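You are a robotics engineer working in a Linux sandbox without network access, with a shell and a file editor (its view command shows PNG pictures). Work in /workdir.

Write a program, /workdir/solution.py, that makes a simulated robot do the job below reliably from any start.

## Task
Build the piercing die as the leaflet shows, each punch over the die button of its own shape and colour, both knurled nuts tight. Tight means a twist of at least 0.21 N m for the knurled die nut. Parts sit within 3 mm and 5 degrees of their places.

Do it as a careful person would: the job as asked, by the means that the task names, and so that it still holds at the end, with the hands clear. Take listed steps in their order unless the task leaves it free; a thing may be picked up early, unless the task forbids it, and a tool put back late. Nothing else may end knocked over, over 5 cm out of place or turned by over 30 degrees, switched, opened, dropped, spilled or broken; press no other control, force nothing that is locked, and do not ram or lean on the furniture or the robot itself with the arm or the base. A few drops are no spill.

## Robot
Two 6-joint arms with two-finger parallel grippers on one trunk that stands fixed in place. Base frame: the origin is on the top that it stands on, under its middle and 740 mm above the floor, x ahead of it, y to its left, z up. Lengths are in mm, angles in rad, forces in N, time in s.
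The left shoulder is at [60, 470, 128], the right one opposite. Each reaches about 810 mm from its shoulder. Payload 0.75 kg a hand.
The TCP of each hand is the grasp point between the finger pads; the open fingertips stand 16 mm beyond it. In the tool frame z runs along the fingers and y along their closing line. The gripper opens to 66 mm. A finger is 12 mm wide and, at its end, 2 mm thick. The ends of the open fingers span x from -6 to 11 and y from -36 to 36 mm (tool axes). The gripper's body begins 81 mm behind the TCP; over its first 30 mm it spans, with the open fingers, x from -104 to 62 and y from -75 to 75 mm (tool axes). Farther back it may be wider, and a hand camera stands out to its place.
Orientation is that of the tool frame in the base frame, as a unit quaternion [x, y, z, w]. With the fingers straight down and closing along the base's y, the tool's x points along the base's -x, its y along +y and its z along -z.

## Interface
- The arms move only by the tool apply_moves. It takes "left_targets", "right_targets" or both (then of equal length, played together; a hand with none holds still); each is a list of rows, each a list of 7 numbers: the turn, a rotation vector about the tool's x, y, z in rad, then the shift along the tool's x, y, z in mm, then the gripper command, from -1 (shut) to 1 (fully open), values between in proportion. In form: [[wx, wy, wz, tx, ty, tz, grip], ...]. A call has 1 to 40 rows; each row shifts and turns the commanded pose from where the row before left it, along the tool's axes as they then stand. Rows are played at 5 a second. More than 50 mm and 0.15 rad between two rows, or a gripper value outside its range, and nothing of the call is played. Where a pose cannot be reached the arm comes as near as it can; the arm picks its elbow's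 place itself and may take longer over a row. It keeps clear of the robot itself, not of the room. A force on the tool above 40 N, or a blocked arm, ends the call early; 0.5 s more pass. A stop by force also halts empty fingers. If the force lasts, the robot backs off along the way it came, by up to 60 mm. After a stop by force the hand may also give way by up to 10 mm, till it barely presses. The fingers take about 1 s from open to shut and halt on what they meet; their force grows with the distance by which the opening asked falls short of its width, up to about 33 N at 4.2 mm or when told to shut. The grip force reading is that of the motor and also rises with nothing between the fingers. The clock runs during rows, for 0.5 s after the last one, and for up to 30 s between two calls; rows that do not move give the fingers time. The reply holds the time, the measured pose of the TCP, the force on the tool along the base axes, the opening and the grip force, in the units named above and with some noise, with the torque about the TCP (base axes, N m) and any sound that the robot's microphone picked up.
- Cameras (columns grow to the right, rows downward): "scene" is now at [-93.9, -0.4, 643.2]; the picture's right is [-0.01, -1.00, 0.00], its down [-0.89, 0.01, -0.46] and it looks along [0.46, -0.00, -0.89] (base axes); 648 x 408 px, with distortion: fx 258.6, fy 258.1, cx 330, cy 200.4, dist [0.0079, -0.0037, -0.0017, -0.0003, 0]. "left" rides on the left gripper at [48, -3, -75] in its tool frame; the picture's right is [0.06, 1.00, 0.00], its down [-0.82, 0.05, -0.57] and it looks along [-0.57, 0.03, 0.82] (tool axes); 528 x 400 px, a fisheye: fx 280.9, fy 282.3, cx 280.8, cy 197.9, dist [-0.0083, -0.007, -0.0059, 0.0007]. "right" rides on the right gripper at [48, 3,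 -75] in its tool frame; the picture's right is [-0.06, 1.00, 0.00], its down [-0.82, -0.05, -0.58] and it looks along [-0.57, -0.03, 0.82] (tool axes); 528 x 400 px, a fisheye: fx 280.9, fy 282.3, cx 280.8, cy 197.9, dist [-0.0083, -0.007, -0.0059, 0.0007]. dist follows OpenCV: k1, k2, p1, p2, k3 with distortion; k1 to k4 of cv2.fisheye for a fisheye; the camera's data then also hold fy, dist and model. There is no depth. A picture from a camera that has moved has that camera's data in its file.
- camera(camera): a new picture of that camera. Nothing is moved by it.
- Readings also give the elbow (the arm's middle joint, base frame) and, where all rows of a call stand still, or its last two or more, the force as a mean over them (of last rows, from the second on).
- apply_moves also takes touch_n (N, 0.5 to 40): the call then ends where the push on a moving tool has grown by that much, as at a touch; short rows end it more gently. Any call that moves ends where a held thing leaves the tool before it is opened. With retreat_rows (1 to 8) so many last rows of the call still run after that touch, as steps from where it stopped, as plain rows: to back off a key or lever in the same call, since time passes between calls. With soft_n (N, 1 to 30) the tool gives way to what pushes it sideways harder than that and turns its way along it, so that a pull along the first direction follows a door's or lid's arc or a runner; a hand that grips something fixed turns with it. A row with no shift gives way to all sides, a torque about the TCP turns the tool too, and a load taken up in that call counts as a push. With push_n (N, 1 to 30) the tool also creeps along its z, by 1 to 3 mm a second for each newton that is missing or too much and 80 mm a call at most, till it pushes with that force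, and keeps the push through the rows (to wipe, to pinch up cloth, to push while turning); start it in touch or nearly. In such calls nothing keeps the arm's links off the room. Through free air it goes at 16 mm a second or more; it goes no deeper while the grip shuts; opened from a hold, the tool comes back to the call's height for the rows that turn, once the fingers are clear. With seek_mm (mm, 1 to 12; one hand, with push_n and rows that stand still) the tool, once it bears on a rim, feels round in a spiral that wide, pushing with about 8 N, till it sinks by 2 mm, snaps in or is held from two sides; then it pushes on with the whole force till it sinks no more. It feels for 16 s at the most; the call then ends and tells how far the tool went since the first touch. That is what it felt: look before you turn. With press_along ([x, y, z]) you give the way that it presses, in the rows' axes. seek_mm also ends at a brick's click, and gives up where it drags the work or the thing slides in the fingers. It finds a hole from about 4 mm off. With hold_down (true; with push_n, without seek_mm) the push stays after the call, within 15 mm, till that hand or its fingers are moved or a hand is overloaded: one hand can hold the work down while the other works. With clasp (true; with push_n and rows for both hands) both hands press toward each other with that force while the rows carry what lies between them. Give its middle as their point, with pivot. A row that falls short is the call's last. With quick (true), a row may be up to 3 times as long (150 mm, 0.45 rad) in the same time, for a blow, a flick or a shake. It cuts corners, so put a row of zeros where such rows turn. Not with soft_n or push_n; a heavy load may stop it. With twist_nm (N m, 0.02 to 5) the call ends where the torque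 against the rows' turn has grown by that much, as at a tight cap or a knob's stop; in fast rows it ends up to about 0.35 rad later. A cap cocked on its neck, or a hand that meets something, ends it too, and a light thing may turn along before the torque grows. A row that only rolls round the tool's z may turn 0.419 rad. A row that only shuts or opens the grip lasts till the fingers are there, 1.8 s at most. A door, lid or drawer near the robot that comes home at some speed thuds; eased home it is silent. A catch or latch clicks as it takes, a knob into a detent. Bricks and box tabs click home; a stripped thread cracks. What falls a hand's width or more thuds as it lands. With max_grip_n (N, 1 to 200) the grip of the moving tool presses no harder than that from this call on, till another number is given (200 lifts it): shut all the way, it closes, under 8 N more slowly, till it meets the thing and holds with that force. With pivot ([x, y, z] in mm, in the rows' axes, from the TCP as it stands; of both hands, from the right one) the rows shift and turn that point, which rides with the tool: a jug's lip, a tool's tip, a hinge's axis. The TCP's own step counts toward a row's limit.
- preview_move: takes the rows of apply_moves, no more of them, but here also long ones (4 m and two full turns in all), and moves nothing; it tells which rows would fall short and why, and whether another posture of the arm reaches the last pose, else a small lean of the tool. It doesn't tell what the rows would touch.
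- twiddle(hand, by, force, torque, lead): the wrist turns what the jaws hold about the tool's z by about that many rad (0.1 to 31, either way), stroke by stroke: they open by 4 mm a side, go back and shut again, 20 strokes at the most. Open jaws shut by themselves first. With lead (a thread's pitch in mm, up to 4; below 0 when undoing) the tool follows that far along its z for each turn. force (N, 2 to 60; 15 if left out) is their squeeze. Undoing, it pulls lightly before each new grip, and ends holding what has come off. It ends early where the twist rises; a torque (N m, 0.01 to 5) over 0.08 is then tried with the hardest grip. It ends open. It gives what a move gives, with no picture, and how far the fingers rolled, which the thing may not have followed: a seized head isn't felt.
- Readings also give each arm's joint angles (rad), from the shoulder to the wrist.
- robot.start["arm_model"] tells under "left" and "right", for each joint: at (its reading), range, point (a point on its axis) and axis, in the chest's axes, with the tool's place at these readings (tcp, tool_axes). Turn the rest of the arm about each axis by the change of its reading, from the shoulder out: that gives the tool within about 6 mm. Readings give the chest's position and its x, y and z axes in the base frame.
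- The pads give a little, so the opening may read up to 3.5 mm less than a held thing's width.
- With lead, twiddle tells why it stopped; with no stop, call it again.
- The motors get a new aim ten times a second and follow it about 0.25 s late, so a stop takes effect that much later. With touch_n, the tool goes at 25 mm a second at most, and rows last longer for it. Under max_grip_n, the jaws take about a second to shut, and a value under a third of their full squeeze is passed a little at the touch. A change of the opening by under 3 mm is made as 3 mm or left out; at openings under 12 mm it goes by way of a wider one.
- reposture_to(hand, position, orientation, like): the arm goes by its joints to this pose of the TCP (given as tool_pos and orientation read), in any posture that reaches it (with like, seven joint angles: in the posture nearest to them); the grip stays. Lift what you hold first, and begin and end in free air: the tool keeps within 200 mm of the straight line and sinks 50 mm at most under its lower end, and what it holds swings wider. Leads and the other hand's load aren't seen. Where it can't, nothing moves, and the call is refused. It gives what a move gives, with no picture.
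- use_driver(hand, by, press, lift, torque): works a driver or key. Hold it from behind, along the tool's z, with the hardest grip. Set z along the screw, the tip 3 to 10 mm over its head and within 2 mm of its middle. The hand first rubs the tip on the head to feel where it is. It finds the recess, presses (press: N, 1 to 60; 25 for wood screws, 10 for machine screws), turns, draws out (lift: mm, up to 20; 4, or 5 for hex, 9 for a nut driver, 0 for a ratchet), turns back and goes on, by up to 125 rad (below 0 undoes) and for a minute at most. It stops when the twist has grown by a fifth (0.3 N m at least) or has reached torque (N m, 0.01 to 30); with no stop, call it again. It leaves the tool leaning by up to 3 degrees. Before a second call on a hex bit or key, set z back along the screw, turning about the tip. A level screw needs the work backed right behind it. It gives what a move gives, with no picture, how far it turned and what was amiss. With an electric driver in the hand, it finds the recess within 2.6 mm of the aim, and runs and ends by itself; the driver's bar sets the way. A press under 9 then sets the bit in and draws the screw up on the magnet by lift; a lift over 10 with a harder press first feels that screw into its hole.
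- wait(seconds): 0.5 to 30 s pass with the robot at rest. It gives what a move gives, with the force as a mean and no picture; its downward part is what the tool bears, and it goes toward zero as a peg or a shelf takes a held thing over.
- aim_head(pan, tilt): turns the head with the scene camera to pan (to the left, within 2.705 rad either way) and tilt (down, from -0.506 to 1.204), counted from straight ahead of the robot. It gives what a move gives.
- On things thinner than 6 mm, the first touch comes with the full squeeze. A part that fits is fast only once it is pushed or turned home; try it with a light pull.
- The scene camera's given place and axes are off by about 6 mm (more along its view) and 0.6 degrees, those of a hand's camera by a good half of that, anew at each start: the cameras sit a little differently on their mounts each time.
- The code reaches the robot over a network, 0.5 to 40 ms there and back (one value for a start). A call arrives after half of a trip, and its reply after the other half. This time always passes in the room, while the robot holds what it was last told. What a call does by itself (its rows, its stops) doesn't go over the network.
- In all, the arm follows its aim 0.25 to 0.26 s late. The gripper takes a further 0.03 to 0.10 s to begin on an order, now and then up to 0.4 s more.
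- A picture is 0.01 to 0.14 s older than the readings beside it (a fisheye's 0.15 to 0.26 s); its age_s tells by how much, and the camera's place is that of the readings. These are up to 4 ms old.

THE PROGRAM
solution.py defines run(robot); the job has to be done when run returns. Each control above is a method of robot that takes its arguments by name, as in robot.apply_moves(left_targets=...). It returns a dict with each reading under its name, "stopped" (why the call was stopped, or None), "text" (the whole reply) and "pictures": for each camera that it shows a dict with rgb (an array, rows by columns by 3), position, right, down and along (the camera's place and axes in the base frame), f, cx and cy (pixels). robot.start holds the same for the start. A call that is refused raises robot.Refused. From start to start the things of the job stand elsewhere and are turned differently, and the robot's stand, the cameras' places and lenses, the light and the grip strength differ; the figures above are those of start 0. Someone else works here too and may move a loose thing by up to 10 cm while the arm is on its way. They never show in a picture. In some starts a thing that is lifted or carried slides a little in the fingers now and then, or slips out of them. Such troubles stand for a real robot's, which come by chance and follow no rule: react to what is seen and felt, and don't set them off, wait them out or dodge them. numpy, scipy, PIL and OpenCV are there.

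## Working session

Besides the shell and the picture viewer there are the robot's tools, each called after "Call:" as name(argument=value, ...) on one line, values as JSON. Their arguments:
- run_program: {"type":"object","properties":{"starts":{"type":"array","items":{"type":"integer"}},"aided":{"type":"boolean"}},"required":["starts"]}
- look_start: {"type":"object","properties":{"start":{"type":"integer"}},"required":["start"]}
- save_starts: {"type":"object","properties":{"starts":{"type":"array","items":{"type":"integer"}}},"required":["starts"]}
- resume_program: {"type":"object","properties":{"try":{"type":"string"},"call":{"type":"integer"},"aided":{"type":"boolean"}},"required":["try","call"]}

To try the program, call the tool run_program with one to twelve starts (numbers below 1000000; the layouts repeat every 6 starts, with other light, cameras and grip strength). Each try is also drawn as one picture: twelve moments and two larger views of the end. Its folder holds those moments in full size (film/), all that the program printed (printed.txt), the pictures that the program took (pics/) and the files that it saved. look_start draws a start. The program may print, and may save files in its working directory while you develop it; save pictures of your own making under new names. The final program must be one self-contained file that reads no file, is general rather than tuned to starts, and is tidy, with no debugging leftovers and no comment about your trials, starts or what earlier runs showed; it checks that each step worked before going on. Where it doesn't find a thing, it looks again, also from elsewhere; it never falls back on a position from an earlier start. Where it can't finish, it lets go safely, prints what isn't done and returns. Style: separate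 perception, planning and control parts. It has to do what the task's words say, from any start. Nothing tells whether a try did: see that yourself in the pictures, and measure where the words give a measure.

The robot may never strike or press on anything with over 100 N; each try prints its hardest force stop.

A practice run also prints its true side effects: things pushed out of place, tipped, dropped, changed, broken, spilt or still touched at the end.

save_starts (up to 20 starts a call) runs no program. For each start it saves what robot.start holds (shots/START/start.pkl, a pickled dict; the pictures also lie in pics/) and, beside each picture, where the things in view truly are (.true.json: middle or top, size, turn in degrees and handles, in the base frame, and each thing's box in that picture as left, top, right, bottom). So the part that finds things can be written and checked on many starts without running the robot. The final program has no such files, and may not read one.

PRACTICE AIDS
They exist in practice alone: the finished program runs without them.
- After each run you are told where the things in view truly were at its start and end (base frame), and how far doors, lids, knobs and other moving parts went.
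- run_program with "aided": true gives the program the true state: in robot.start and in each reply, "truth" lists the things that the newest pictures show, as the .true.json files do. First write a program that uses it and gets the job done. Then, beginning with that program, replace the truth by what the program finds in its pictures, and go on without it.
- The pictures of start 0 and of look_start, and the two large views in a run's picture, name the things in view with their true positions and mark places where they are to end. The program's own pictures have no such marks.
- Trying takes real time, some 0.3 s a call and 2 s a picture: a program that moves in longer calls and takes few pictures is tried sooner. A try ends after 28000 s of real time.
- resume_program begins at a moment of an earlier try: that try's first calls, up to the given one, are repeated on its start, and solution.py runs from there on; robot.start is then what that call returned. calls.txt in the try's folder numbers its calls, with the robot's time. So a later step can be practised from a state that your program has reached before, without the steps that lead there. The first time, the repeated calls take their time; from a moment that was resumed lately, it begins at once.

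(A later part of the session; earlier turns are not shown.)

```bash
cd /workdir && cat src/00_head.py src/60_job.py
```

```text
"""Assemble the piercing die with two soft arms, guided by their cameras.

Lengths are in mm and angles in rad.  A pose is a 4 x 4 matrix, a twist is a
shift followed by a rotation vector.  The die's frame has x along the base
(round station at -x, cross station at +x), the stripper pins at -y and its
origin on the table.

Sections: geometry, part models, perception, arm model, planning, control, job.
"""
from collections import Counter, namedtuple
from contextlib import suppress
from functools import cached_property, lru_cache
from itertools import islice, permutations, product

import cv2
import numpy as np
from scipy.ndimage import gaussian_filter1d
from scipy.spatial import ConvexHull

DEG = np.pi / 180
UP = np.array([0.0, 0.0, 1.0])


class Setback(Exception):
    """A step did not work out; it may be tried again."""


# ================================================================= geometry

def frame(rotation=None, position=(0, 0, 0)):
    pose = np.eye(4)
    if rotation is not None:
        pose[:3, :3] = rotation
    pose[:3, 3] = position
    return pose


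def rotation_of(vector):
    return cv2.Rodrigues(np.array(vector, float))[0]


def vector_of(rotation):
    skew = np.array([rotation[2, 1] - rotation[1, 2], rotation[0, 2] - rotation[2, 0],
                     rotation[1, 0] - rotation[0, 1]]) / 2
    sine, cosine = np.linalg.norm(skew), (np.trace(rotation) - 1) / 2
    if sine > 1e-4:
        return skew / sine * np.arctan2(sine, cosine)
    return skew if cosine > 0 else cv2.Rodrigues(np.array(rotation))[0].ravel()


def nearest_rotation(matrix):
    left, _, right = np.linalg.svd(matrix)
    return left @ right


def quaternion_rotation(quaternion):
    axis, sine = np.array(quaternion[:3], float), np.linalg.norm(quaternion[:3])
    return rotation_of(axis * 2 * np.arctan2(sine, quaternion[3]) / max(sine, 1e-12))


def rotation_quaternion(rotation):
    vector = vector_of(rotation)
    angle = np.linalg.norm(vector)
    return [*(vector * np.sin(angle / 2) / max(angle, 1e-12)).tolist(), float(np.cos(angle / 2))]


def shift(x=0.0, y=0.0, z=0.0):
    return frame(position=(x, y, z))


def turn(x=0.0, y=0.0, z=0.0):
    return frame(rotation_of((x, y, z)))


def planar(x, y, yaw=0.0, z=0.0):
    return frame(rotation_of((0, 0, yaw)), (x, y, z))


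def invert(pose):
    return frame(pose[:3, :3].T, -pose[:3, :3].T @ pose[:3, 3])


def carry(pose, points):
    return np.asarray(points, float) @ pose[:3, :3].T + pose[:3, 3]


def from_twist(twist):
    return frame(rotation_of(twist[3:]), twist[:3])


def to_twist(pose):
    return np.r_[pose[:3, 3], vector_of(pose[:3, :3])]


def about(pivot, twist):
    """The motion that applies a twist in the axes of a pivot frame."""
    return pivot @ from_twist(twist) @ invert(pivot)


def adjoint(pose):
    """Maps small twists from a frame's own axes to its parent's."""
    rotation, (x, y, z) = pose[:3, :3], pose[:3, 3]
    matrix = np.zeros((6, 6))
    matrix[:3, :3] = matrix[3:, 3:] = rotation
    matrix[:3, 3:] = np.array([[0, -z, y], [z, 0, -x], [-y, x, 0]]) @ rotation
    return matrix


def heading(pose):
    """The turn about the vertical, read from the y axis so that a lean does not matter."""
    return np.arctan2(-pose[0, 1], pose[1, 1])


def tilt(pose):
    return np.arccos(np.clip(pose[2, 2], -1, 1))


def wrap(angle, period=2 * np.pi):
    return (angle + period / 2) % period - period / 2


def distance(first, second):
    return float(np.linalg.norm(first[:3, 3] - second[:3, 3]))


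def spread(across, up, lean, yaw):
    """Covariance of a twist from its standard deviations."""
    return np.diag(np.array([across, across, up, lean, lean, yaw]) ** 2 + 1e-10)


# ====================================================================== job

TRIES = 7
HEAD_TILT = 1.1
SEARCH_GRID = np.array(list(product((-40, 80, 220, 360), (-300, -150, 0, 150, 300), [0])))


class Job:
    """The order of the work, and what to do when a step goes wrong."""

    def __init__(self, robot):
        self.robot = robot
        self.arms = {side: Worker(robot, side) for side in ('left', 'right')}
        self.world = World([arm.kinematics.shoulder for arm in self.arms.values()])
        self.look_yaws = [-45, 0, -90, -135, 45]
        for arm in self.arms.values():
            arm.world = self.world

    def use(self, side):
        """Get all but one arm out of the way; returns that one."""
        for arm in self.arms.values():
            if arm.side != side:
                arm.park()
        return self.arms.get(side)

    def scene(self):
        self.use(None)
        return View(self.robot.camera(camera='scene')['pictures']['scene'])

    def prepare(self):
        """Find everything with the head and let each arm get its bearings; failing that, look from elsewhere."""
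        for pan in (0, 0.3, -0.3):
            if pan:
                self.robot.aim_head(pan=pan, tilt=HEAD_TILT)
            try:
                self.world.survey(self.scene())
                for side in self.arms:
                    self.use(side).get_bearings()
                return
            except Setback as setback:
                print(f'Setback: {setback}.')
        raise Setback('the die cannot be found')

    def peer_at(self, point):
        """A close view of a point by the handier arm, or None."""
        arms = sorted(self.arms.values(), key=lambda arm: abs(np.linalg.norm(arm.kinematics.shoulder - point) - 380))
        for arm, yaw in product(arms, self.look_yaws):
            if self.use(arm.side).peer_at(point, 210, yaw):
                return arm.look_round()
        return None

    def places_to_look(self, thing, wary):
        """The berth that a lost thing was over, where the head suspects it, where it was last, then everywhere."""
        scene, berth = self.scene(), self.world.berth(thing)
        self.world.watch.update(scene)
        places = [carry(berth.place, thing.kind.shape.middle)] if berth else []
        places += [find.middle for find in self.world.search(scene, thing, wary)[:5]] + [thing.middle * (1, 1, 0)]
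        return places + sorted(SEARCH_GRID, key=lambda point: np.linalg.norm(point - thing.middle))

    def find(self, thing):
        """Look for a lost thing until it shows clearly in the middle of a close view; each round looks from another side."""
        for wary in (True, False):
            places, seen = self.places_to_look(thing, wary), []
            for arm in self.arms.values():
                arm.grip(OPEN_GAP)
            while places and len(seen) < 40:
                point = places.pop(0)
                view = all(np.linalg.norm(point - other) > 25 for other in seen) and self.peer_at(point)
                if not view:
                    continue
                seen.append(point)
                for find in self.world.search(view, thing, wary)[:1]:
                    if find.quality > SURE_FIT and find.merit > 0.15:
                        if np.linalg.norm(find.middle - point) < 30:
                            return self.world.take_find(thing, find.pose)
                        places.insert(0, find.middle)
            self.look_yaws.append(self.look_yaws.pop(0))
        raise Setback(f'the {thing.kind.name} is nowhere to be seen')

    def muster(self):
        """If anything is lost, see what else has been moved, and find it all."""
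        if any(thing.lost for thing in self.world.things):
            self.world.recount(self.scene())
        for thing in self.world.things:
            if thing.lost:
                self.find(thing)

    def planner(self, thing, opening=None):
        calibrations = {side: arm.calibration for side, arm in self.arms.items()}
        return Planner(calibrations, thing.kind, self.world.bodies(thing), self.world.table_top, opening)

    def leg_for(self, thing, seat, ask_robot=False):
        """The best first leg from where a thing is to a seat, or None."""
        planner, release = self.planner(thing), shift(z=seat.release)

        def passable(leg):
            way = planner.way_to(leg, thing.pose, self.arms[leg.side].pose, seat.entry + 22 if leg.final else 25)
            return way and (not ask_robot or self.use(leg.side).can_follow(way, 7))

        leg = planner.choose(thing.pose, release @ self.world.die @ seat.place, passable, thing.shunned)
        return leg._replace(goal=invert(release) @ leg.goal) if leg and leg.final else leg

    def cost(self, thing, seat):
        if self.world.has_entered(thing, seat):
            return -99
        leg = self.leg_for(thing, seat)
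        return leg.cost if leg else 99

    def next_pair(self, seats):
        """The part and the seat to do next: the easiest of the pairing that is easiest in all."""
        things = self.world.loose(seats[0].kind)
        seats = [seat for seat in seats if seat.kind is seats[0].kind]
        if len(seats) == 1:
            return things[0], seats[0]
        costs = [[self.cost(thing, seat) for thing in things] for seat in seats]
        trace('costs', np.round(costs, 1).tolist())  #dev
        order = min(permutations(range(len(things))), key=lambda order: sum(row[k] for row, k in zip(costs, order)))
        row = min(range(len(seats)), key=lambda row: costs[row][order[row]])
        return things[order[row]], seats[row]

    def choose_end(self, thing, seat):
        """Of a fallen part whose ends are alike, count the handier one as its top."""
        if thing.kind.reversible and not thing.upright:
            first, cost = thing.pose, self.cost(thing, seat)
            thing.pose = about(frame(position=thing.middle), (0, 0, 0, 0, 0, np.pi)) @ first
            if self.cost(thing, seat) > cost:
                thing.pose = first

    def make_room(self, thing):
        """Slide a thing that the fingers can't get round into the open."""
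        planner = self.planner(thing, touch_opening(thing.kind))
        for side, hold in planner.touches(thing.pose)[:6]:
            if self.use(side).reach(shift(z=HOVER) @ thing.pose @ hold):
                trace('DRAG', thing.kind.name, side, planner.way_out(thing.pose), show(thing.pose @ hold @ DOWN))  #dev
                return self.arms[side].drag(thing, hold, planner.way_out(thing.pose))

    def fetch(self, thing, seat):
        """Pick a thing up with the arm and the grasp that suit its seat; returns the leg begun."""
        self.choose_end(thing, seat)
        for _ in range(4):
            leg, middle, before = self.leg_for(thing, seat, True), thing.middle, thing.pose
            if not leg:
                if not self.world.berth(thing):
                    self.make_room(thing)
                raise thing.lose('cannot be taken to its place from where it lay')
            trace('leg', thing.kind.name, leg.side, 'final' if leg.final else show(leg.goal), round(leg.cost, 1), show(thing.pose @ leg.hold @ DOWN))  #dev
            arm = self.use(leg.side)
            thing.shunned.append(leg)
            arm.look_over(thing, leg.hold, HOVER)
            if np.linalg.norm(thing.middle - middle) < 4 and abs(heading(thing.pose @ invert(before))) < 0.12:
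                break
            thing.shunned.pop()
        arm.take(thing, leg.hold)
        return leg

    def bring(self, thing, seat):
        """Carry a thing into its seat, by way of the table if need be; returns the arm that let go of it."""
        for _ in range(4):
            leg = self.fetch(thing, seat)
            arm = self.arms[leg.side]
            if leg.final:
                thing.pose = arm.insert(seat, leg.goal)
                return arm
            arm.set_down(leg.goal)
        raise Setback(f'the {thing.kind.name} gets no nearer to its place')

    def hand_over(self, thing, seat):
        """Bring the handiest arm over a thing that is in its seat; returns that arm."""
        planner, place = self.planner(thing), shift(z=seat.release) @ self.world.die @ seat.place
        costs = planner.table(place, 0)
        for side, *grasp in sorted(costs, key=costs.get)[:12]:
            if self.use(side).reach(shift(z=30) @ place @ planner.holds[tuple(grasp)]):
                return self.arms[side]
        raise Setback(f'no arm gets to the {thing.kind.name}')

    def fit(self, thing, seat):
        if self.world.has_entered(thing, seat):
            arm, thing.pose = self.hand_over(thing, seat), shift(z=(seat.place - thing.pose)[2, 3]) @ thing.pose
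            arm.look_round()
        else:
            arm = self.bring(thing, seat)
        pressed = seat.release and seat.kind is not NUT and arm.press_home(thing.pose)
        arm.withdraw()
        if not (pressed or thing.kind is NUT or not seat.release and self.world.is_home(arm.look_round(), thing)):
            raise thing.lose('is not home')
        thing.seat = seat
        self.world.tightenings = list(TIGHTENINGS)

    def tighten(self, seat, twist, run, ease):
        nut = next(thing for thing in self.world.things if thing.seat is seat)
        arm = self.hand_over(nut, seat)
        firm = arm.tighten(nut, twist, run, ease)
        if not ease and not (firm and self.world.is_home(arm.look_round(), nut)):
            raise Setback('the nut is not down and tight')

    def advance(self):
        world = self.world
        checkpoint(self, world.undone()[0])  #dev
        self.muster()
        seats = next((world.vacant(seats) for seats in STEPS if world.vacant(seats)), None)
        if seats:
            self.fit(*self.next_pair(seats))
        else:
            self.tighten(*world.tightenings[0])
            del world.tightenings[0]

    def build(self):
        """Work through the leaflet's steps; each gets several tries."""
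        setbacks = Counter()
        while self.world.undone():
            stage = len(self.world.undone()), len(self.world.tightenings)
            try:
                self.advance()
            except Setback as setback:
                trace('SETBACK', setback)  #dev
                setbacks[stage] += 1
                if setbacks[stage] == TRIES:
                    raise
                print(f'Setback: {setback}.')
                self.get_clear()

    def get_clear(self):
        for arm in self.arms.values():
            if not arm.parked:
                arm.get_clear()

    def finish(self):
        for arm in self.arms.values():
            with suppress(Setback):
                arm.park()
        undone = self.world.undone()
        print('Not done: ' + ', '.join(undone) + '.' if undone else 'The die is built and both nuts are tight.')


def run(robot):
    job = Job(robot)
    try:
        job.prepare()
        job.build()
    except Setback as setback:
        print(f'Giving up: {setback}.')
        job.get_clear()
    job.finish()
```

```bash
cd /workdir && cat src/55_skills.py
```

```text
TIPS = (TIP_X, 0, TIP_Z)
PAD_OVERHANG = 1.2
RUBS = (1.5, 3, 4.5, 6)
# Where a part is landed, try by try, from where its seat is seen to be.
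LANDINGS = [(0, 0)] * 3 + polygon(2.6, 5)[[0, 2, 4, 1, 3]].tolist()
# Where each arm first looks at the die from: sideways offset, distance, yaw and lean of the hand.
FIRST_LOOKS = ((0, 210, -45, 0), (0, 170, 0, 0), (30, 170, -90, 0), (40, 170, -90, -15),
               (0, 170, -135, 0), (0, 170, -45, 15), (-20, 165, -90, 0))


class Worker(Arm):
    """An arm that finds its way over the table, and takes and fits parts."""

    def __init__(self, robot, side):
        super().__init__(robot, side)
        self.sign = 1 if side == 'left' else -1
        self.world = self.hold = None
        self.parked = False

    # ------------------------------------------------------------ getting about

    def outline(self, swing=0.0):
        """Points on the hand and its load, which may swing so far about the closing line."""
        points = [hand_points(round(self.gap))]
        for angle in {-swing, 0, swing} if self.load else ():
            points.append(load_points(self.load.kind, about(shift(*TIPS), (0, 0, 0, 0, angle, 0)) @ self.held))
        return np.vstack(points)

    def reach(self, target):
        """Go to target over all that is in the way; returns False, without moving, if there is no way."""
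        chart = Chart(self.world.bodies(self.load))
        for swing in (0.5, 0.25, 0.0) if self.load else (0.0,):
            for route in islice(routes(self.calibration, self.pose, target, chart, self.outline(swing)), 8):
                if self.can_follow(route):
                    self.parked = False
                    self.calibration.new_visit()
                    self.follow(route)
                    return True
        return False

    def travel(self, target):
        if not self.reach(target):
            raise Setback(f'the {self.side} arm finds no way')

    def park(self):
        if not self.parked:
            self.travel(planar(300, 380 * self.sign, 0, 260) @ DOWN)
            self.parked = True

    def withdraw(self):
        start = self.pose
        self.move(shift(z=8) @ start, 4)
        self.move(drawn_in(self.calibration, shift(z=40) @ start, 0.985))

    # ------------------------------------------------------------------ looking

    def peer_at(self, point, reach, yaw, lean=0):
        """Bring the camera to look at a point; yaw and lean are in degrees.  Returns whether it could."""
        target = drawn_in(self.calibration, looking_at(point, reach, self.sign * yaw * DEG, lean * DEG))
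        points = carry(target, self.outline())
        target = shift(z=max(0, Chart(self.world.bodies()).shortfall(points, TRANSIT_MARGIN) + 12)) @ target
        return posture(self.calibration, target) is not None and pole_gap(points) > 15 and self.reach(target)

    def get_bearings(self):
        """Learn how the camera sits on the hand and how the arm errs, by looking at the die from all round."""
        world, sights = self.world, 0
        self.calibration = Calibration(self.kinematics, world.die)
        for aside, reach, yaw, lean in FIRST_LOOKS:
            if self.peer_at(carry(world.die, (0, 0, BASE_TOP)) + (0, aside * self.sign, 0), reach, yaw, lean):
                if not sights:
                    self.measure_mount()
                picture = self.picture()
                if world.sight_die(self, picture):
                    sights += 1
                    world.weigh_pins(self.view(picture))
        if sights < 3:
            raise Setback(f'the {self.side} camera does not find the die')
        world.orient_die()

    def measure_mount(self):
        pictures = []
        for opening in (40, 20, OPEN_GAP):
            self.grip(opening)
            pictures.append((self.picture(), self.gap))
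        self.mount = find_mount(pictures, self.mount)

    def look_round(self):
        """A new view, with the arm's bearings renewed if the die is in it."""
        picture = self.picture()
        self.world.sight_die(self, picture)
        return self.view(picture)

    def look_at(self, thing):
        pose = self.world.examine(self, self.picture(), thing)
        if pose is None:
            raise thing.lose('is not where it was')
        return pose

    def look_over(self, thing, hold, height):
        """Hover above a grasp and look at the thing."""
        target = drawn_in(self.calibration, shift(z=height) @ thing.pose @ hold, 0.975)
        if distance(self.pose, target) < 60 and np.linalg.norm(to_twist(invert(self.pose) @ target)[3:]) < 0.15:
            self.move(target)
        else:
            self.travel(target)
        self.grip(grip_opening(thing.kind))
        return self.look_at(thing)

    # ------------------------------------------------------- taking and leaving

    @property
    def foot(self):
        """The middle of the load's underside, in the tool's frame."""
        return self.held[:3, 3]

    def bearing(self, pose):
        """The tool's pose that brings the load to pose."""
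        return pose @ invert(self.held)

    def planner(self):
        return Planner({self.side: self.calibration}, self.load.kind, self.world.bodies(self.load), self.world.table_top)

    def close_on(self, thing):
        self.relax()
        self.grip(0)
        trace('gap', self.gap)  #dev
        if not self.holds(thing.kind.width):
            self.grip(grip_opening(thing.kind))
            raise thing.lose('is not between the fingers')

    def take(self, thing, hold):
        """Close on a thing that has just been looked at, and lift it clear."""
        kind = thing.kind
        grasp = self.look_over(thing, hold, 24) @ hold
        self.settle(shift(z=24) @ grasp, TIPS, (1.2, 1.2, 4, 0.03, 0.03, 0.03), 2)
        self.move(shift(z=3) @ grasp, 6)
        grasp = self.look_at(thing) @ hold
        self.settle(grasp, TIPS, (0.8, 0.8, 0.8, 0.02, 0.02, 0.015), 4)
        trace_arm(self, 'grasp', grasp, TIPS)  #dev
        strayed = to_twist(shift(*np.negative(TIPS)) @ invert(self.pose) @ grasp @ shift(*TIPS))
        self.close_on(thing)
        self.load, self.hold, self.calibration.payload = thing, hold, kind.mass
        self.held = about(shift(*TIPS), strayed * (1, 0, 1, 0, 1, not kind.closings)) @ invert(hold)
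        self.carry_load()
        self.world.examine_load(self, self.picture(), fresh=True)
        self.draw_out(15)

    def draw_out(self, more):
        """Draw the load straight up until it is free, and so much more."""
        start, depth = self.pose, self.world.depth_of(self.load)
        if depth > 2 and not self.glide(shift(z=depth + 3) @ start, self.foot, (0.5, 0.5, 1.5, 0.012, 0.012, 0.012), 7, 24):
            raise Setback(f'the {self.load.kind.name} does not come out')
        self.move(shift(z=depth + more) @ start)

    def let_go(self):
        """Open the fingers a little, if they are closed on something."""
        self.relax()
        self.drop_load()
        if self.gap > self.opening + 3:
            self.grip(self.gap + 12.5)

    def set_down(self, goal):
        """Put the load on the table."""
        thing = self.load
        self.travel(self.bearing(shift(z=25) @ goal))
        self.world.examine_load(self, self.picture())
        self.move(self.bearing(shift(z=5) @ goal), 6)
        self.settle(self.bearing(shift(z=4) @ goal), self.foot, (2, 2, 2, 0.008, 0.008, 0.03), 3)
        self.glide(self.bearing(shift(z=-2.5) @ goal), self.foot, (2, 2, 1, 0.01, 0.01, 0.03), 2.5, 2)
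        trace_arm(self, 'set down', self.bearing(goal), self.foot)  #dev
        self.let_go()
        thing.pose, thing.seen_by = goal, None
        self.withdraw()

    def drag(self, thing, hold, way):
        """Bear on top of a thing with both fingertips and slide it over the table."""
        self.look_over(thing, hold, HOVER)
        self.grip(touch_opening(thing.kind))
        self.move(shift(z=3) @ thing.pose @ hold, 6)
        postures = self._postures(between(self.pose, shift(*way) @ self.pose, 4))
        self._play([self.aim] * 12 + [self.aim + joints - self.joints for joints in postures], push_n=6)
        self.rebase()
        self.withdraw()

    def get_clear(self):
        """After a setback: leave the load on a free spot, or else on whatever is under it, and back away."""
        with suppress(Setback):
            if self.load:
                self.draw_out(10)
                for place in self.planner().resting_places(self.side, invert(self.held)):
                    with suppress(Setback):
                        if self.load:
                            self.set_down(place)
        with suppress(Setback):
            if self.load:
                lowest = carry(self.load.pose, self.load.kind.shape.corners)[:, 2].min()
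                self.glide(shift(z=-lowest) @ self.pose, self.foot, (2, 2, 1, 0.02, 0.02, 0.03), 6, 2)
        if self.load:
            self.load.lose('was left')
        with suppress(Setback):
            self.let_go()
        with suppress(Setback):
            self.withdraw()

    # ------------------------------------------------------------------ fitting

    def grasp_serves(self, seat, goal):
        """Whether the load can still be fitted as it now sits in the fingers."""
        slid = to_twist(self.hold @ self.held)
        if np.linalg.norm(slid[:3]) < 3 and np.linalg.norm(slid[3:]) < 4 * DEG:
            return True
        if seat.kind is NUT and tilt(self.bearing(goal) @ DOWN) > 8 * DEG:
            return False
        return np.isfinite(self.planner().cost(self.side, shift(z=seat.release + 1.5) @ goal, invert(self.held)))

    def take_aim(self, seat, goal):
        """Look at the die and the load; returns the goal, moved along with the parts that guide it."""
        picture = self.picture()
        self.world.examine_load(self, picture)
        if not self.grasp_serves(seat, goal):
            raise Setback(f'the {seat.kind.name} has slid too far in the fingers')
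        self.world.sight_die(self, picture)
        return self.world.play(self.view(picture), seat) @ goal

    def approach(self, seat, goal):
        """Carry the load to some way above its seat; returns the goal as seen from there."""
        above = shift(z=seat.entry + 22) @ goal
        if not seat.kind.long:
            self.travel(self.bearing(above))
            return self.take_aim(seat, goal)
        across = self.world.die[:3, 1] * np.sign(self.world.die[0, 1])
        self.travel(self.bearing(shift(*(45 * across)) @ above))
        aim = self.take_aim(seat, goal)
        self.move(self.bearing(shift(*(45 * across)) @ above))
        self.move(self.bearing(shift(z=seat.entry + 22) @ aim))
        return aim

    def poise(self, seat, goal, aim):
        """Hold the load level, a little above its seat; returns the goal as seen from there."""
        lean = 0.012 if seat.kind.long else 0.02
        for _ in range(4):
            target = self.bearing(shift(z=seat.entry + 7) @ aim)
            self.move(target, 6)
            self.settle(target, self.foot, (1.5, 1.5, 2.5, lean / 2, lean / 2, 0.015), 3)
            aim = self.take_aim(seat, goal)
            off = to_twist(invert(shift(z=seat.entry + 7) @ aim) @ self.load.pose)
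            if np.abs(off / (3, 3, 3.5, lean, lean, 0.04)).max() < 1:
                break
        return aim

    def land(self, seat, aim):
        """Bring the load down on the mouth of its seat with a light push; returns whether it went in."""
        rim, long = shift(z=seat.entry) @ aim, seat.kind.long
        tolerance = (0.35, 0.35, 0.5, *[0.015 if long else 0.025] * 2, 0.004 if long else 0.012)
        self.line_up(self.bearing(rim), self.foot, tolerance, 3)
        self.sink(self.foot, rim[2, 3] + 3.2, 4)
        self.line_up(self.bearing(rim), self.foot, tolerance, 16)
        trace_arm(self, 'lined', self.bearing(rim), self.foot)  #dev
        return self.sink_in(seat, aim)

    def sink_in(self, seat, aim):
        rim, bite = aim[2, 3] + seat.entry, 4.2 if seat.release else 6
        self.sink(self.foot, rim - bite, 5)
        trace_arm(self, 'sunk', self.bearing(shift(z=seat.entry) @ aim), self.foot)  #dev
        return self.height(self.foot) < rim - (1.8 if seat.kind is NUT else 0.68 * bite)

    def jiggle(self, kind, radius):
        self.rub(self.foot, radius, radius * (0.003 if kind.long else 0.02) * bool(kind.turns))
        trace('rubbed', radius)  #dev

    def feel_for(self, seat, aim, radii):
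        """Rub the load round on the mouth of its seat; returns whether it went in."""
        for radius in radii:
            self.jiggle(seat.kind, radius)
            if self.sink_in(seat, aim):
                return True
        return False

    def lower(self, seat, aim):
        """Guide the load down its seat, jiggling it where it hangs; returns whether it is seen to be far enough."""
        found = np.clip(to_twist(invert(aim) @ self.load.pose), -1.5, 1.5)
        goal = self.bearing(shift(z=seat.release or -2) @ aim @ from_twist(found * (0.5, 0.5, 0, 0, 0, 0.5)))
        for radius in RUBS[1:]:
            self.glide(goal, self.foot, (0.6, 0.6, 1, 0.012, 0.012, 0.005 if seat.kind.long else 0.012), 6, 8)
            trace_arm(self, 'down', self.bearing(aim), self.foot)  #dev
            if not seat.release + 3 < self.height(self.foot) - aim[2, 3] < seat.entry - 8:
                break
            self.jiggle(seat.kind, radius)
        self.relax()
        picture = self.picture()
        self.world.examine_load(self, picture)
        self.world.sight_die(self, picture)
        trace('HOME?', show(invert(aim) @ self.load.pose))  #dev
        return -4.5 < (self.load.pose - aim)[2, 3] < seat.release + 4 and tilt(self.load.pose) < 6 * DEG

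    def catch_thread(self):
        """Give a nut on its stud a part turn; less of one if it sits askew in the fingers and would wobble."""
        self.roll(min(self.roll_room(1), 0.05 / max(tilt(self.held @ DOWN), 0.03)), self.foot)
        trace_nut(self, 'caught')  #dev
        return True

    def insert(self, seat, goal):
        """Put the load into its seat, looking anew after each miss, and let go; returns where it went."""
        aim = self.approach(seat, goal)
        for attempt, aside in enumerate(LANDINGS):
            aim = self.poise(seat, goal, aim)
            radii = RUBS[:1 if seat.kind.tall else 2 + attempt]
            if self.land(seat, shift(*aside) @ aim) or self.feel_for(seat, aim, radii):
                if self.catch_thread() if seat.kind is NUT else self.lower(seat, aim):
                    self.let_go()
                    return aim
            trace('MISS', attempt)  #dev
            self.draw_out(6)
        if seat.kind.keyed:
            # A keyed shank looks much the same an eighth of a turn on, so that is tried next.
            self.held = self.held @ turn(z=np.pi / 4)
        raise Setback(f'the {seat.kind.name} does not go in')

    def press_home(self, goal):
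        """Press a button down with both fingertips, one on each side of its hole; returns whether it is home."""
        axes = frame(self.pose[:3, :3])
        corner = np.add(TIPS, (np.clip(-60 * axes[2, 0], -4, 4), 0, PAD_OVERHANG))
        on_top = shift(*carry(goal, (0, 0, 20))) @ axes @ shift(*-corner)
        home = carry(on_top, corner)[2]
        self.move(shift(z=15) @ on_top, 5)
        self.grip(17.5)
        self.line_up(shift(z=5) @ on_top, corner, (0.7, 0.7, 1, 0.05, 0.05, 0.05), 6)
        self.sink(corner, home, 5)
        for force in (10, 16, 21, 25, 29, 33):
            self.press(on_top, corner, force)
            trace_arm(self, f'home {force}', on_top, corner)  #dev
            proud = self.height(corner) - home
            if proud < (0.4 if force < 29 else 1.5):
                break
        self.relax()
        return proud < 2.2

    def grip_nut(self, nut, rolled):
        """Take a new grip on a nut on its stud, with the hand rolled so far."""
        self.let_go()
        self.roll(rolled - self.rolled, TIPS)
        self.settle(self.round_nut(nut), TIPS, (0.7, 0.7, 1.2, 0.02, 0.02, 0.03), 5)
        trace_arm(self, 'round nut', self.round_nut(nut), TIPS)  #dev
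        self.close_on(nut)

    def round_nut(self, nut, rise=0.0):
        return hand_at(planar(*nut.pose[:2, 3], heading(self.pose), nut.pose[2, 3] + 10 + rise))

    def wind(self, end, wanted, twists):
        """Roll on toward end, the slower the stiffer it goes; returns whether the twist has got to be the wanted one.

        Fingers that slip can't give that much, so somewhat less is asked the longer the nut has been stiff.
        """
        step, track = 0.06, [(self.rolled, carry(self.pose, TIPS))]
        while end - self.rolled > 0.06 and len(track) < 80:
            stop = self.roll(min(step, end - self.rolled), TIPS)
            trace_nut(self, 'wind', self.twist > STIFF_TWIST and len(track) % 4 == 1)  #dev
            track.append((self.rolled, carry(self.pose, TIPS)))
            walked = max(np.linalg.norm(track[-1][1] - tips) for rolled, tips in track if self.rolled - rolled < 0.5)
            if stop or walked > 3 or not self.holds(NUT.width):
                trace('WALKED', stop, walked)  #dev
                break
            twists.append(self.twist)
            bar = max(LEAST_TWIST, wanted - 0.004 * sum(twist > STIFF_TWIST for twist in twists))
            if sum(twist > bar for twist in twists[-6:]) >= 2:
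                return True
            step = np.clip((bar + 0.05 - self.twist) / 1.2, 0.04, 0.35)
        return False

    def tighten(self, nut, twist, run, ease):
        """Run a nut down its stud, stroke by stroke; returns whether it took the twist."""
        nut.pose = self.world.play(self.look_round(), nut.seat) @ self.world.die @ nut.seat.place
        self.grip(grip_opening(NUT))
        self.settle(self.round_nut(nut, 24), TIPS, (1.2, 1.2, 4, 0.02, 0.02, 0.03), 2)
        self.move(self.round_nut(nut, 2), 6)
        first, last = self.rolled - self.roll_room(-1), self.rolled + self.roll_room(1)
        trace('stroke', first, last)  #dev
        if last - first < 0.7:
            raise Setback('there is no room to turn the nut')
        twists, firm = [], False
        while run > 0.3 and not firm:
            self.grip_nut(nut, first)
            self.sink(TIPS, self.height(TIPS) - 2, 3)
            firm = self.wind(min(last, first + run), twist, twists)
            run -= max(self.rolled - first, (last - first) / 2)
            trace_nut(self, 'turned', True)  #dev
        strokes = int(np.ceil(ease / (last - first))) if firm else 0
        for _ in range(strokes):
            self.grip_nut(nut, last)
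            self.roll(-ease / strokes, TIPS)
            trace_nut(self, 'eased', True)  #dev
        self.let_go()
        self.withdraw()
        return firm
```

```bash
cd /workdir && cat src/50_control.py
```

```text
# ================================================================== control

SUBSETS = np.array(list(product((False, True), repeat=6)))
SHOULDER, ELBOW, ROLL, LIGHT_JOINTS = 1, 2, 5, [0, 4, 5]
STIFFNESS = np.array([150, 250, 300, 100, 100, 15])  # N m per rad


class Arm:
    """One arm with its gripper and its camera; its moves make up for sag and friction."""

    def __init__(self, robot, side):
        self.robot, self.side = robot, side
        self.kinematics = Kinematics(robot.start, side)
        self.calibration = Calibration(self.kinematics)
        self.friction = Friction()
        self.opening = OPEN_GAP
        self.load = self.held = None
        self._read(robot.start)
        self._aim_at_reading()
        self.mount = invert(self.command) @ View.stated_pose(robot.start['pictures'][side])

    def _read(self, reply):
        side = self.side
        self.reply = reply
        self.reading = frame(quaternion_rotation(reply[side + '_orientation']), reply[side + '_tool_pos'])
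        self.joints = self.kinematics.reconcile(self.reading, np.array(reply[side + '_joint angles'])[JOINTS])
        self.gap = reply[side + '_finger_gap']
        self.carry_load()

    def carry_load(self):
        if self.load:
            self.load.pose = self.pose @ self.held

    def _aim_at_reading(self):
        self.aim = self.joints.copy()
        self.command = self.kinematics.pose(self.aim)

    @property
    def pose(self):
        return self.calibration.pose(self.joints)

    def _rows(self, aims, stride=45.0, swing=0.14):
        rows, command = [], self.command
        for aim in aims:
            for step in between(command, self.kinematics.pose(aim), stride, swing):
                twist = np.round(to_twist(invert(command) @ step), 9)
                rows.append([*twist[3:].tolist(), *twist[:3].tolist(), 2 * self.opening / OPEN_GAP - 1])
                command = step
        return rows

    def _play(self, aims, **options):
        """Send the joints through some aims; returns why the robot stopped early, if it did."""
        rows, stop = self._rows(aims), None
        self.aim, self.command = aims[-1], self.kinematics.pose(aims[-1])
        while rows and not stop:
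            try:
                self._read(self.robot.apply_moves(**{self.side + '_targets': rows[:40]}, **options))
                stop = self.reply['stopped'] or ('out of reach' if 'short by' in self.reply['text'] else None)
            except self.robot.Refused as refusal:
                stop = str(refusal)
            rows = rows[40:]
        if stop:
            trace('lost aim', tell(self.reply))  #dev
            self.rebase()
        if self.load and not self.holds(self.load.kind.width):
            raise self.drop_load().lose('has slipped out of the fingers')
        return stop

    def drop_load(self):
        """Count the hand as empty; returns what it held."""
        thing, self.load, self.calibration.payload = self.load, None, 0.0
        return thing

    def rebase(self):
        """After a stop the robot has changed the command by itself: agree on it anew."""
        self._aim_at_reading()
        try:
            self._read(self.robot.reposture_to(
                hand=self.side, position=self.command[:3, 3].tolist(), like=self.reply[self.side + '_joint angles'],
                orientation=rotation_quaternion(self.command[:3, :3])))
            trace('rebase', tell(self.reply), show(invert(self.command) @ self.reading))  #dev
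        except self.robot.Refused:
            self._aim_at_reading()

    def _postures(self, poses):
        postures = [self.joints]
        for pose in poses:
            postures.append(self.calibration.solve(pose, postures[-1]))
            if postures[-1] is None:
                raise Setback('a pose is out of reach')
        return postures[1:]

    def can_follow(self, poses, margin=0.0):
        """Ask the robot whether it would get through these poses, with a margin to itself at the last."""
        last = poses[-1]
        towards = [(post - last[:3, 3]) * (1, 1, 0) for post in (self.kinematics.points[0], np.zeros(3))]
        probes = [shift(*(margin * (way / np.linalg.norm(way) - UP))) @ last for way in towards] if margin else []
        try:
            postures = self._postures(poses + probes)
            sampled = postures[len(poses) - 1::-(len(poses) // 36 + 1)][::-1] + postures[len(poses):]
            rows = self._rows(sampled, 1000, 3)
            return 'every row is in reach' in self.robot.preview_move(**{self.side + '_targets': rows})['text']
        except (Setback, self.robot.Refused):
            return False

    def _drive(self, postures, restarts=4):
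        """Lead the joints through some postures.

        The friction of an outstretched arm can read as a force that stops it in free air; then it starts again.
        """
        aims, aim, last = [], self.aim, self.joints
        for wanted in postures:
            steps = np.where(np.abs(wanted - last) > 0.0006, wanted - last, 0)
            lead = self.friction.lead(self.calibration.burden(wanted), np.sign(steps))
            aim, last = np.where(steps, wanted + lead, aim), np.where(steps, wanted, last)
            aims.append(aim)
        before = self.joints
        stop = self._play(aims + aims[-1:] * (2 if len(aims) > 1 else 1))
        if not stop:
            stuck = (self.joints - before) * np.sign(steps) < 0.0006 if len(postures) == 1 else np.zeros(6, bool)
            self.friction.learn(self.calibration.burden(self.joints), np.sign(steps), self.aim - self.joints, stuck)
        elif restarts and 'force on the tool' in stop and self.kinematics.stretch(self.pose) > 0.8:
            self._drive(postures[np.abs(postures - self.joints).max(1).argmin():], restarts - 1)
        else:
            raise Setback(f'the {self.side} arm was stopped: {stop}')

    def follow(self, poses):
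        """Go through the poses, starting and ending gently."""
        postures = [self.joints, *self._postures(poses)]
        count = len(poses)
        stations = [0.3, *range(1, count), count - 0.45, count - 0.15, count]
        self._drive([np.array([np.interp(at, range(count + 1), column) for column in zip(*postures)]) for at in stations])

    def move(self, target, stride=15.0):
        self.follow(between(self.pose, target, stride))

    def height(self, point):
        return carry(self.pose, point)[2]

    def _motion(self, point):
        return self.calibration.motion(self.joints, frame(position=carry(self.pose, point)))

    def _best_steps(self, target, point, tolerance, subsets, scatter):
        """A step toward target by those joints whose help outweighs their scatter."""
        wanted = self._postures([target])[0] - self.joints
        motion = self._motion(point) / np.array(tolerance)[:, None]
        miss, noise = motion @ wanted, (np.linalg.norm(motion, axis=0) * scatter) ** 2
        options = []
        for subset in subsets:
            steps = np.zeros(6)
            steps[subset] = np.linalg.lstsq(motion[:, subset], miss, rcond=None)[0]
            options.append((np.sum((miss - motion @ steps) ** 2) + 0.6 * noise[subset].sum(), steps))
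        return min(options, key=lambda option: option[0])[1]

    def _step(self, steps):
        worthwhile = np.abs(steps).max() > 0.0006
        if worthwhile:
            self._drive([self.joints + steps])
        return worthwhile

    def settle(self, target, point, tolerance, tries=1):
        """Close in on target; point is the spot, in the tool's frame, that the tolerance is for."""
        for _ in range(tries):
            if not self._step(self._best_steps(target, point, tolerance, SUBSETS, Friction.SCATTER)):
                return

    def _eased(self, shoulder=0.0):
        """The command under which all joints stay put; shoulder is how near that one is to giving way downward."""
        directions = np.where(np.arange(6) == SHOULDER, shoulder, 0)
        return self.joints + self.friction.lead(self.calibration.burden(self.joints), directions)

    def line_up(self, target, point, tolerance, tries):
        """Trim the light joints until the shoulder alone would lower the tool onto target.

        They move in coarse, uneven steps, so the joints that do the same job take turns.
        """
        subsets, others = SUBSETS[SUBSETS[:, SHOULDER] & ~SUBSETS[:, ELBOW]], np.arange(6) != SHOULDER
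        self._play([self._eased(0.6)])
        for count in range(tries):
            scatter = Friction.SCATTER * ((0.45, 0, 1, 1.2, 0.75, 1) if count % 3 == 1 else (1, 0, 1, 0.8, 0.75, 1))
            steps = self._best_steps(target, point, tolerance, subsets, scatter) * others
            trace_arm(self, f'  trim {(steps * 1e3).round()}', target, point)  #dev
            if not self._step(steps):
                break
        self._play([self._eased(0.6)])

    def sink(self, point, height, push):
        """Lower a point in the tool's frame by the shoulder alone; returns False if so many newtons are not enough."""
        lever = -self._motion(point)[2, SHOULDER]
        for _ in range(14):
            left, sliding = self.height(point) - height, self._eased(1)[SHOULDER]
            room = sliding + push * lever / 1000 / STIFFNESS[SHOULDER] - self.aim[SHOULDER]
            if left < 0.7 or room < 0.001:
                break
            aim = self.aim.copy()
            aim[SHOULDER] = max(aim[SHOULDER], sliding - 0.005)
            aim[SHOULDER] += min(min(left, 2.5) / lever, room)
            if self._play([aim, aim]):
                break
        return self.height(point) - height < 0.7

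    def rub(self, point, radius, wiggle):
        """Go once round a circle with the light joints, turning to and fro by wiggle; the push stays as it is."""
        middle, motion = self.aim, self._motion(point)[np.ix_([0, 1, 5], LIGHT_JOINTS)]
        angles = np.linspace(0, 2.5 * np.pi, 16)
        swings = np.zeros((len(angles) + 2, 6))
        swings[1:-1, LIGHT_JOINTS] = np.linalg.solve(
            motion, [radius * np.cos(angles), radius * np.sin(angles), wiggle * np.sin(2.4 * angles)]).T
        bands = self.friction.values[:, 2] * np.sign(np.diff(swings, axis=0))
        self._play([*(middle + swings[1:] + bands), middle])

    def glide(self, target, point, tolerance, stride, push):
        """Go straight up or down to target in short steps; returns False if a push of so many newtons is not enough."""
        def ahead():
            return carry(target, point)[2] - self.height(point)
        sense, stalls, friction = np.sign(ahead()), 0, self.friction.state()
        for _ in range(int(abs(ahead())) + 12):
            left, force = ahead(), min(push, 4.0 * (stalls - 1))
            if sense * left < 0.8:
                return True
            step = sense * np.clip(abs(left), 2, stride)
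            if force > 0:
                self.friction.restore(friction)
                self.press(target, point, -sense * force)
            else:
                self.settle(shift(z=step - left) @ target, point, tolerance)
            trace_arm(self, f'glide {force}', target, point)  #dev
            if sense * (left - ahead()) > max(0.9, 0.25 * abs(step)):
                stalls, friction = 0, self.friction.state()
            elif force >= push:
                break
            else:
                stalls += 1
        self.friction.restore(friction)
        return False

    def _pressing(self, target, point, force):
        """The command that bears straight down on a point in the tool's frame, keeping it over target."""
        level = shift(z=self.height(point) - carry(target, point)[2]) @ target
        levers = self.kinematics.levers(self.joints, point)
        directions = np.sign(levers * force) * (np.abs(levers) > 0.1)
        lead = self.friction.lead(self.calibration.burden(self.joints), directions)
        return self._postures([level])[0] + lead + levers * force / STIFFNESS

    def press(self, target, point, force):
        aim = self._pressing(target, point, force)
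        self._play([(self.aim + aim) / 2, aim, aim, aim])

    def relax(self):
        """Take the strain off the joints without moving them."""
        self._play([self._eased()])

    @property
    def rolled(self):
        """How far the hand is rolled clockwise, seen from behind."""
        return self.kinematics.sense * self.joints[ROLL]

    def roll(self, angle, point, **options):
        """Turn the hand clockwise, seen from behind, round a point in its frame; the push stays as it is.

        Returns why the robot stopped early, if it did.
        """
        angles, centring = np.linspace(0, angle, int(abs(angle) / 0.135) + 2)[1:], LIGHT_JOINTS[:2]
        orbit = np.array([carry(self.pose @ turn(z=part), point) for part in angles]) - carry(self.pose, point)
        swings = np.zeros((len(angles), 6))
        swings[:, centring] = np.linalg.solve(self._motion(point)[:2, centring], -orbit[:, :2].T).T
        swings[:, ROLL] = self.kinematics.sense * angles
        return self._play(self.aim + swings, **options)

    def roll_room(self, sense):
        """How far the hand can roll clockwise (sense 1) or back (-1), with a margin to the robot itself."""
        inward = -self.pose[:3, 3] * (1, 1, 0)
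        start, points, poses = shift(*(8 * inward / np.linalg.norm(inward))) @ self.pose, hand_points(round(self.gap)), []
        for angle in np.arange(0.15, 2.6 - sense * self.rolled, 0.15):
            if pole_gap(carry(start @ turn(z=sense * angle), points)) < 8:
                break
            poses.append(start @ turn(z=sense * angle))
        while poses and not self.can_follow(poses):
            del poses[-2:]
        return 0.15 * len(poses)

    @property
    def twist(self):
        """The torque, in N m, with which the hand turns clockwise."""
        return float(np.dot(self.reply[self.side + '_wrist_torque'], -self.pose[:3, 2]))

    def grip(self, opening):
        if min(opening, OPEN_GAP) != self.opening:
            self.opening = min(opening, OPEN_GAP)
            self._play([self.aim] * 3)

    def holds(self, width):
        return abs(self.gap + 1 - width) < 3.5

    def picture(self):
        return self.robot.camera(camera=self.side)['pictures'][self.side]

    def view(self, picture=None):
        tool = self.pose
        return View(picture or self.picture(), tool @ self.mount, [Body(finger_shape(round(self.gap)), tool)])
```

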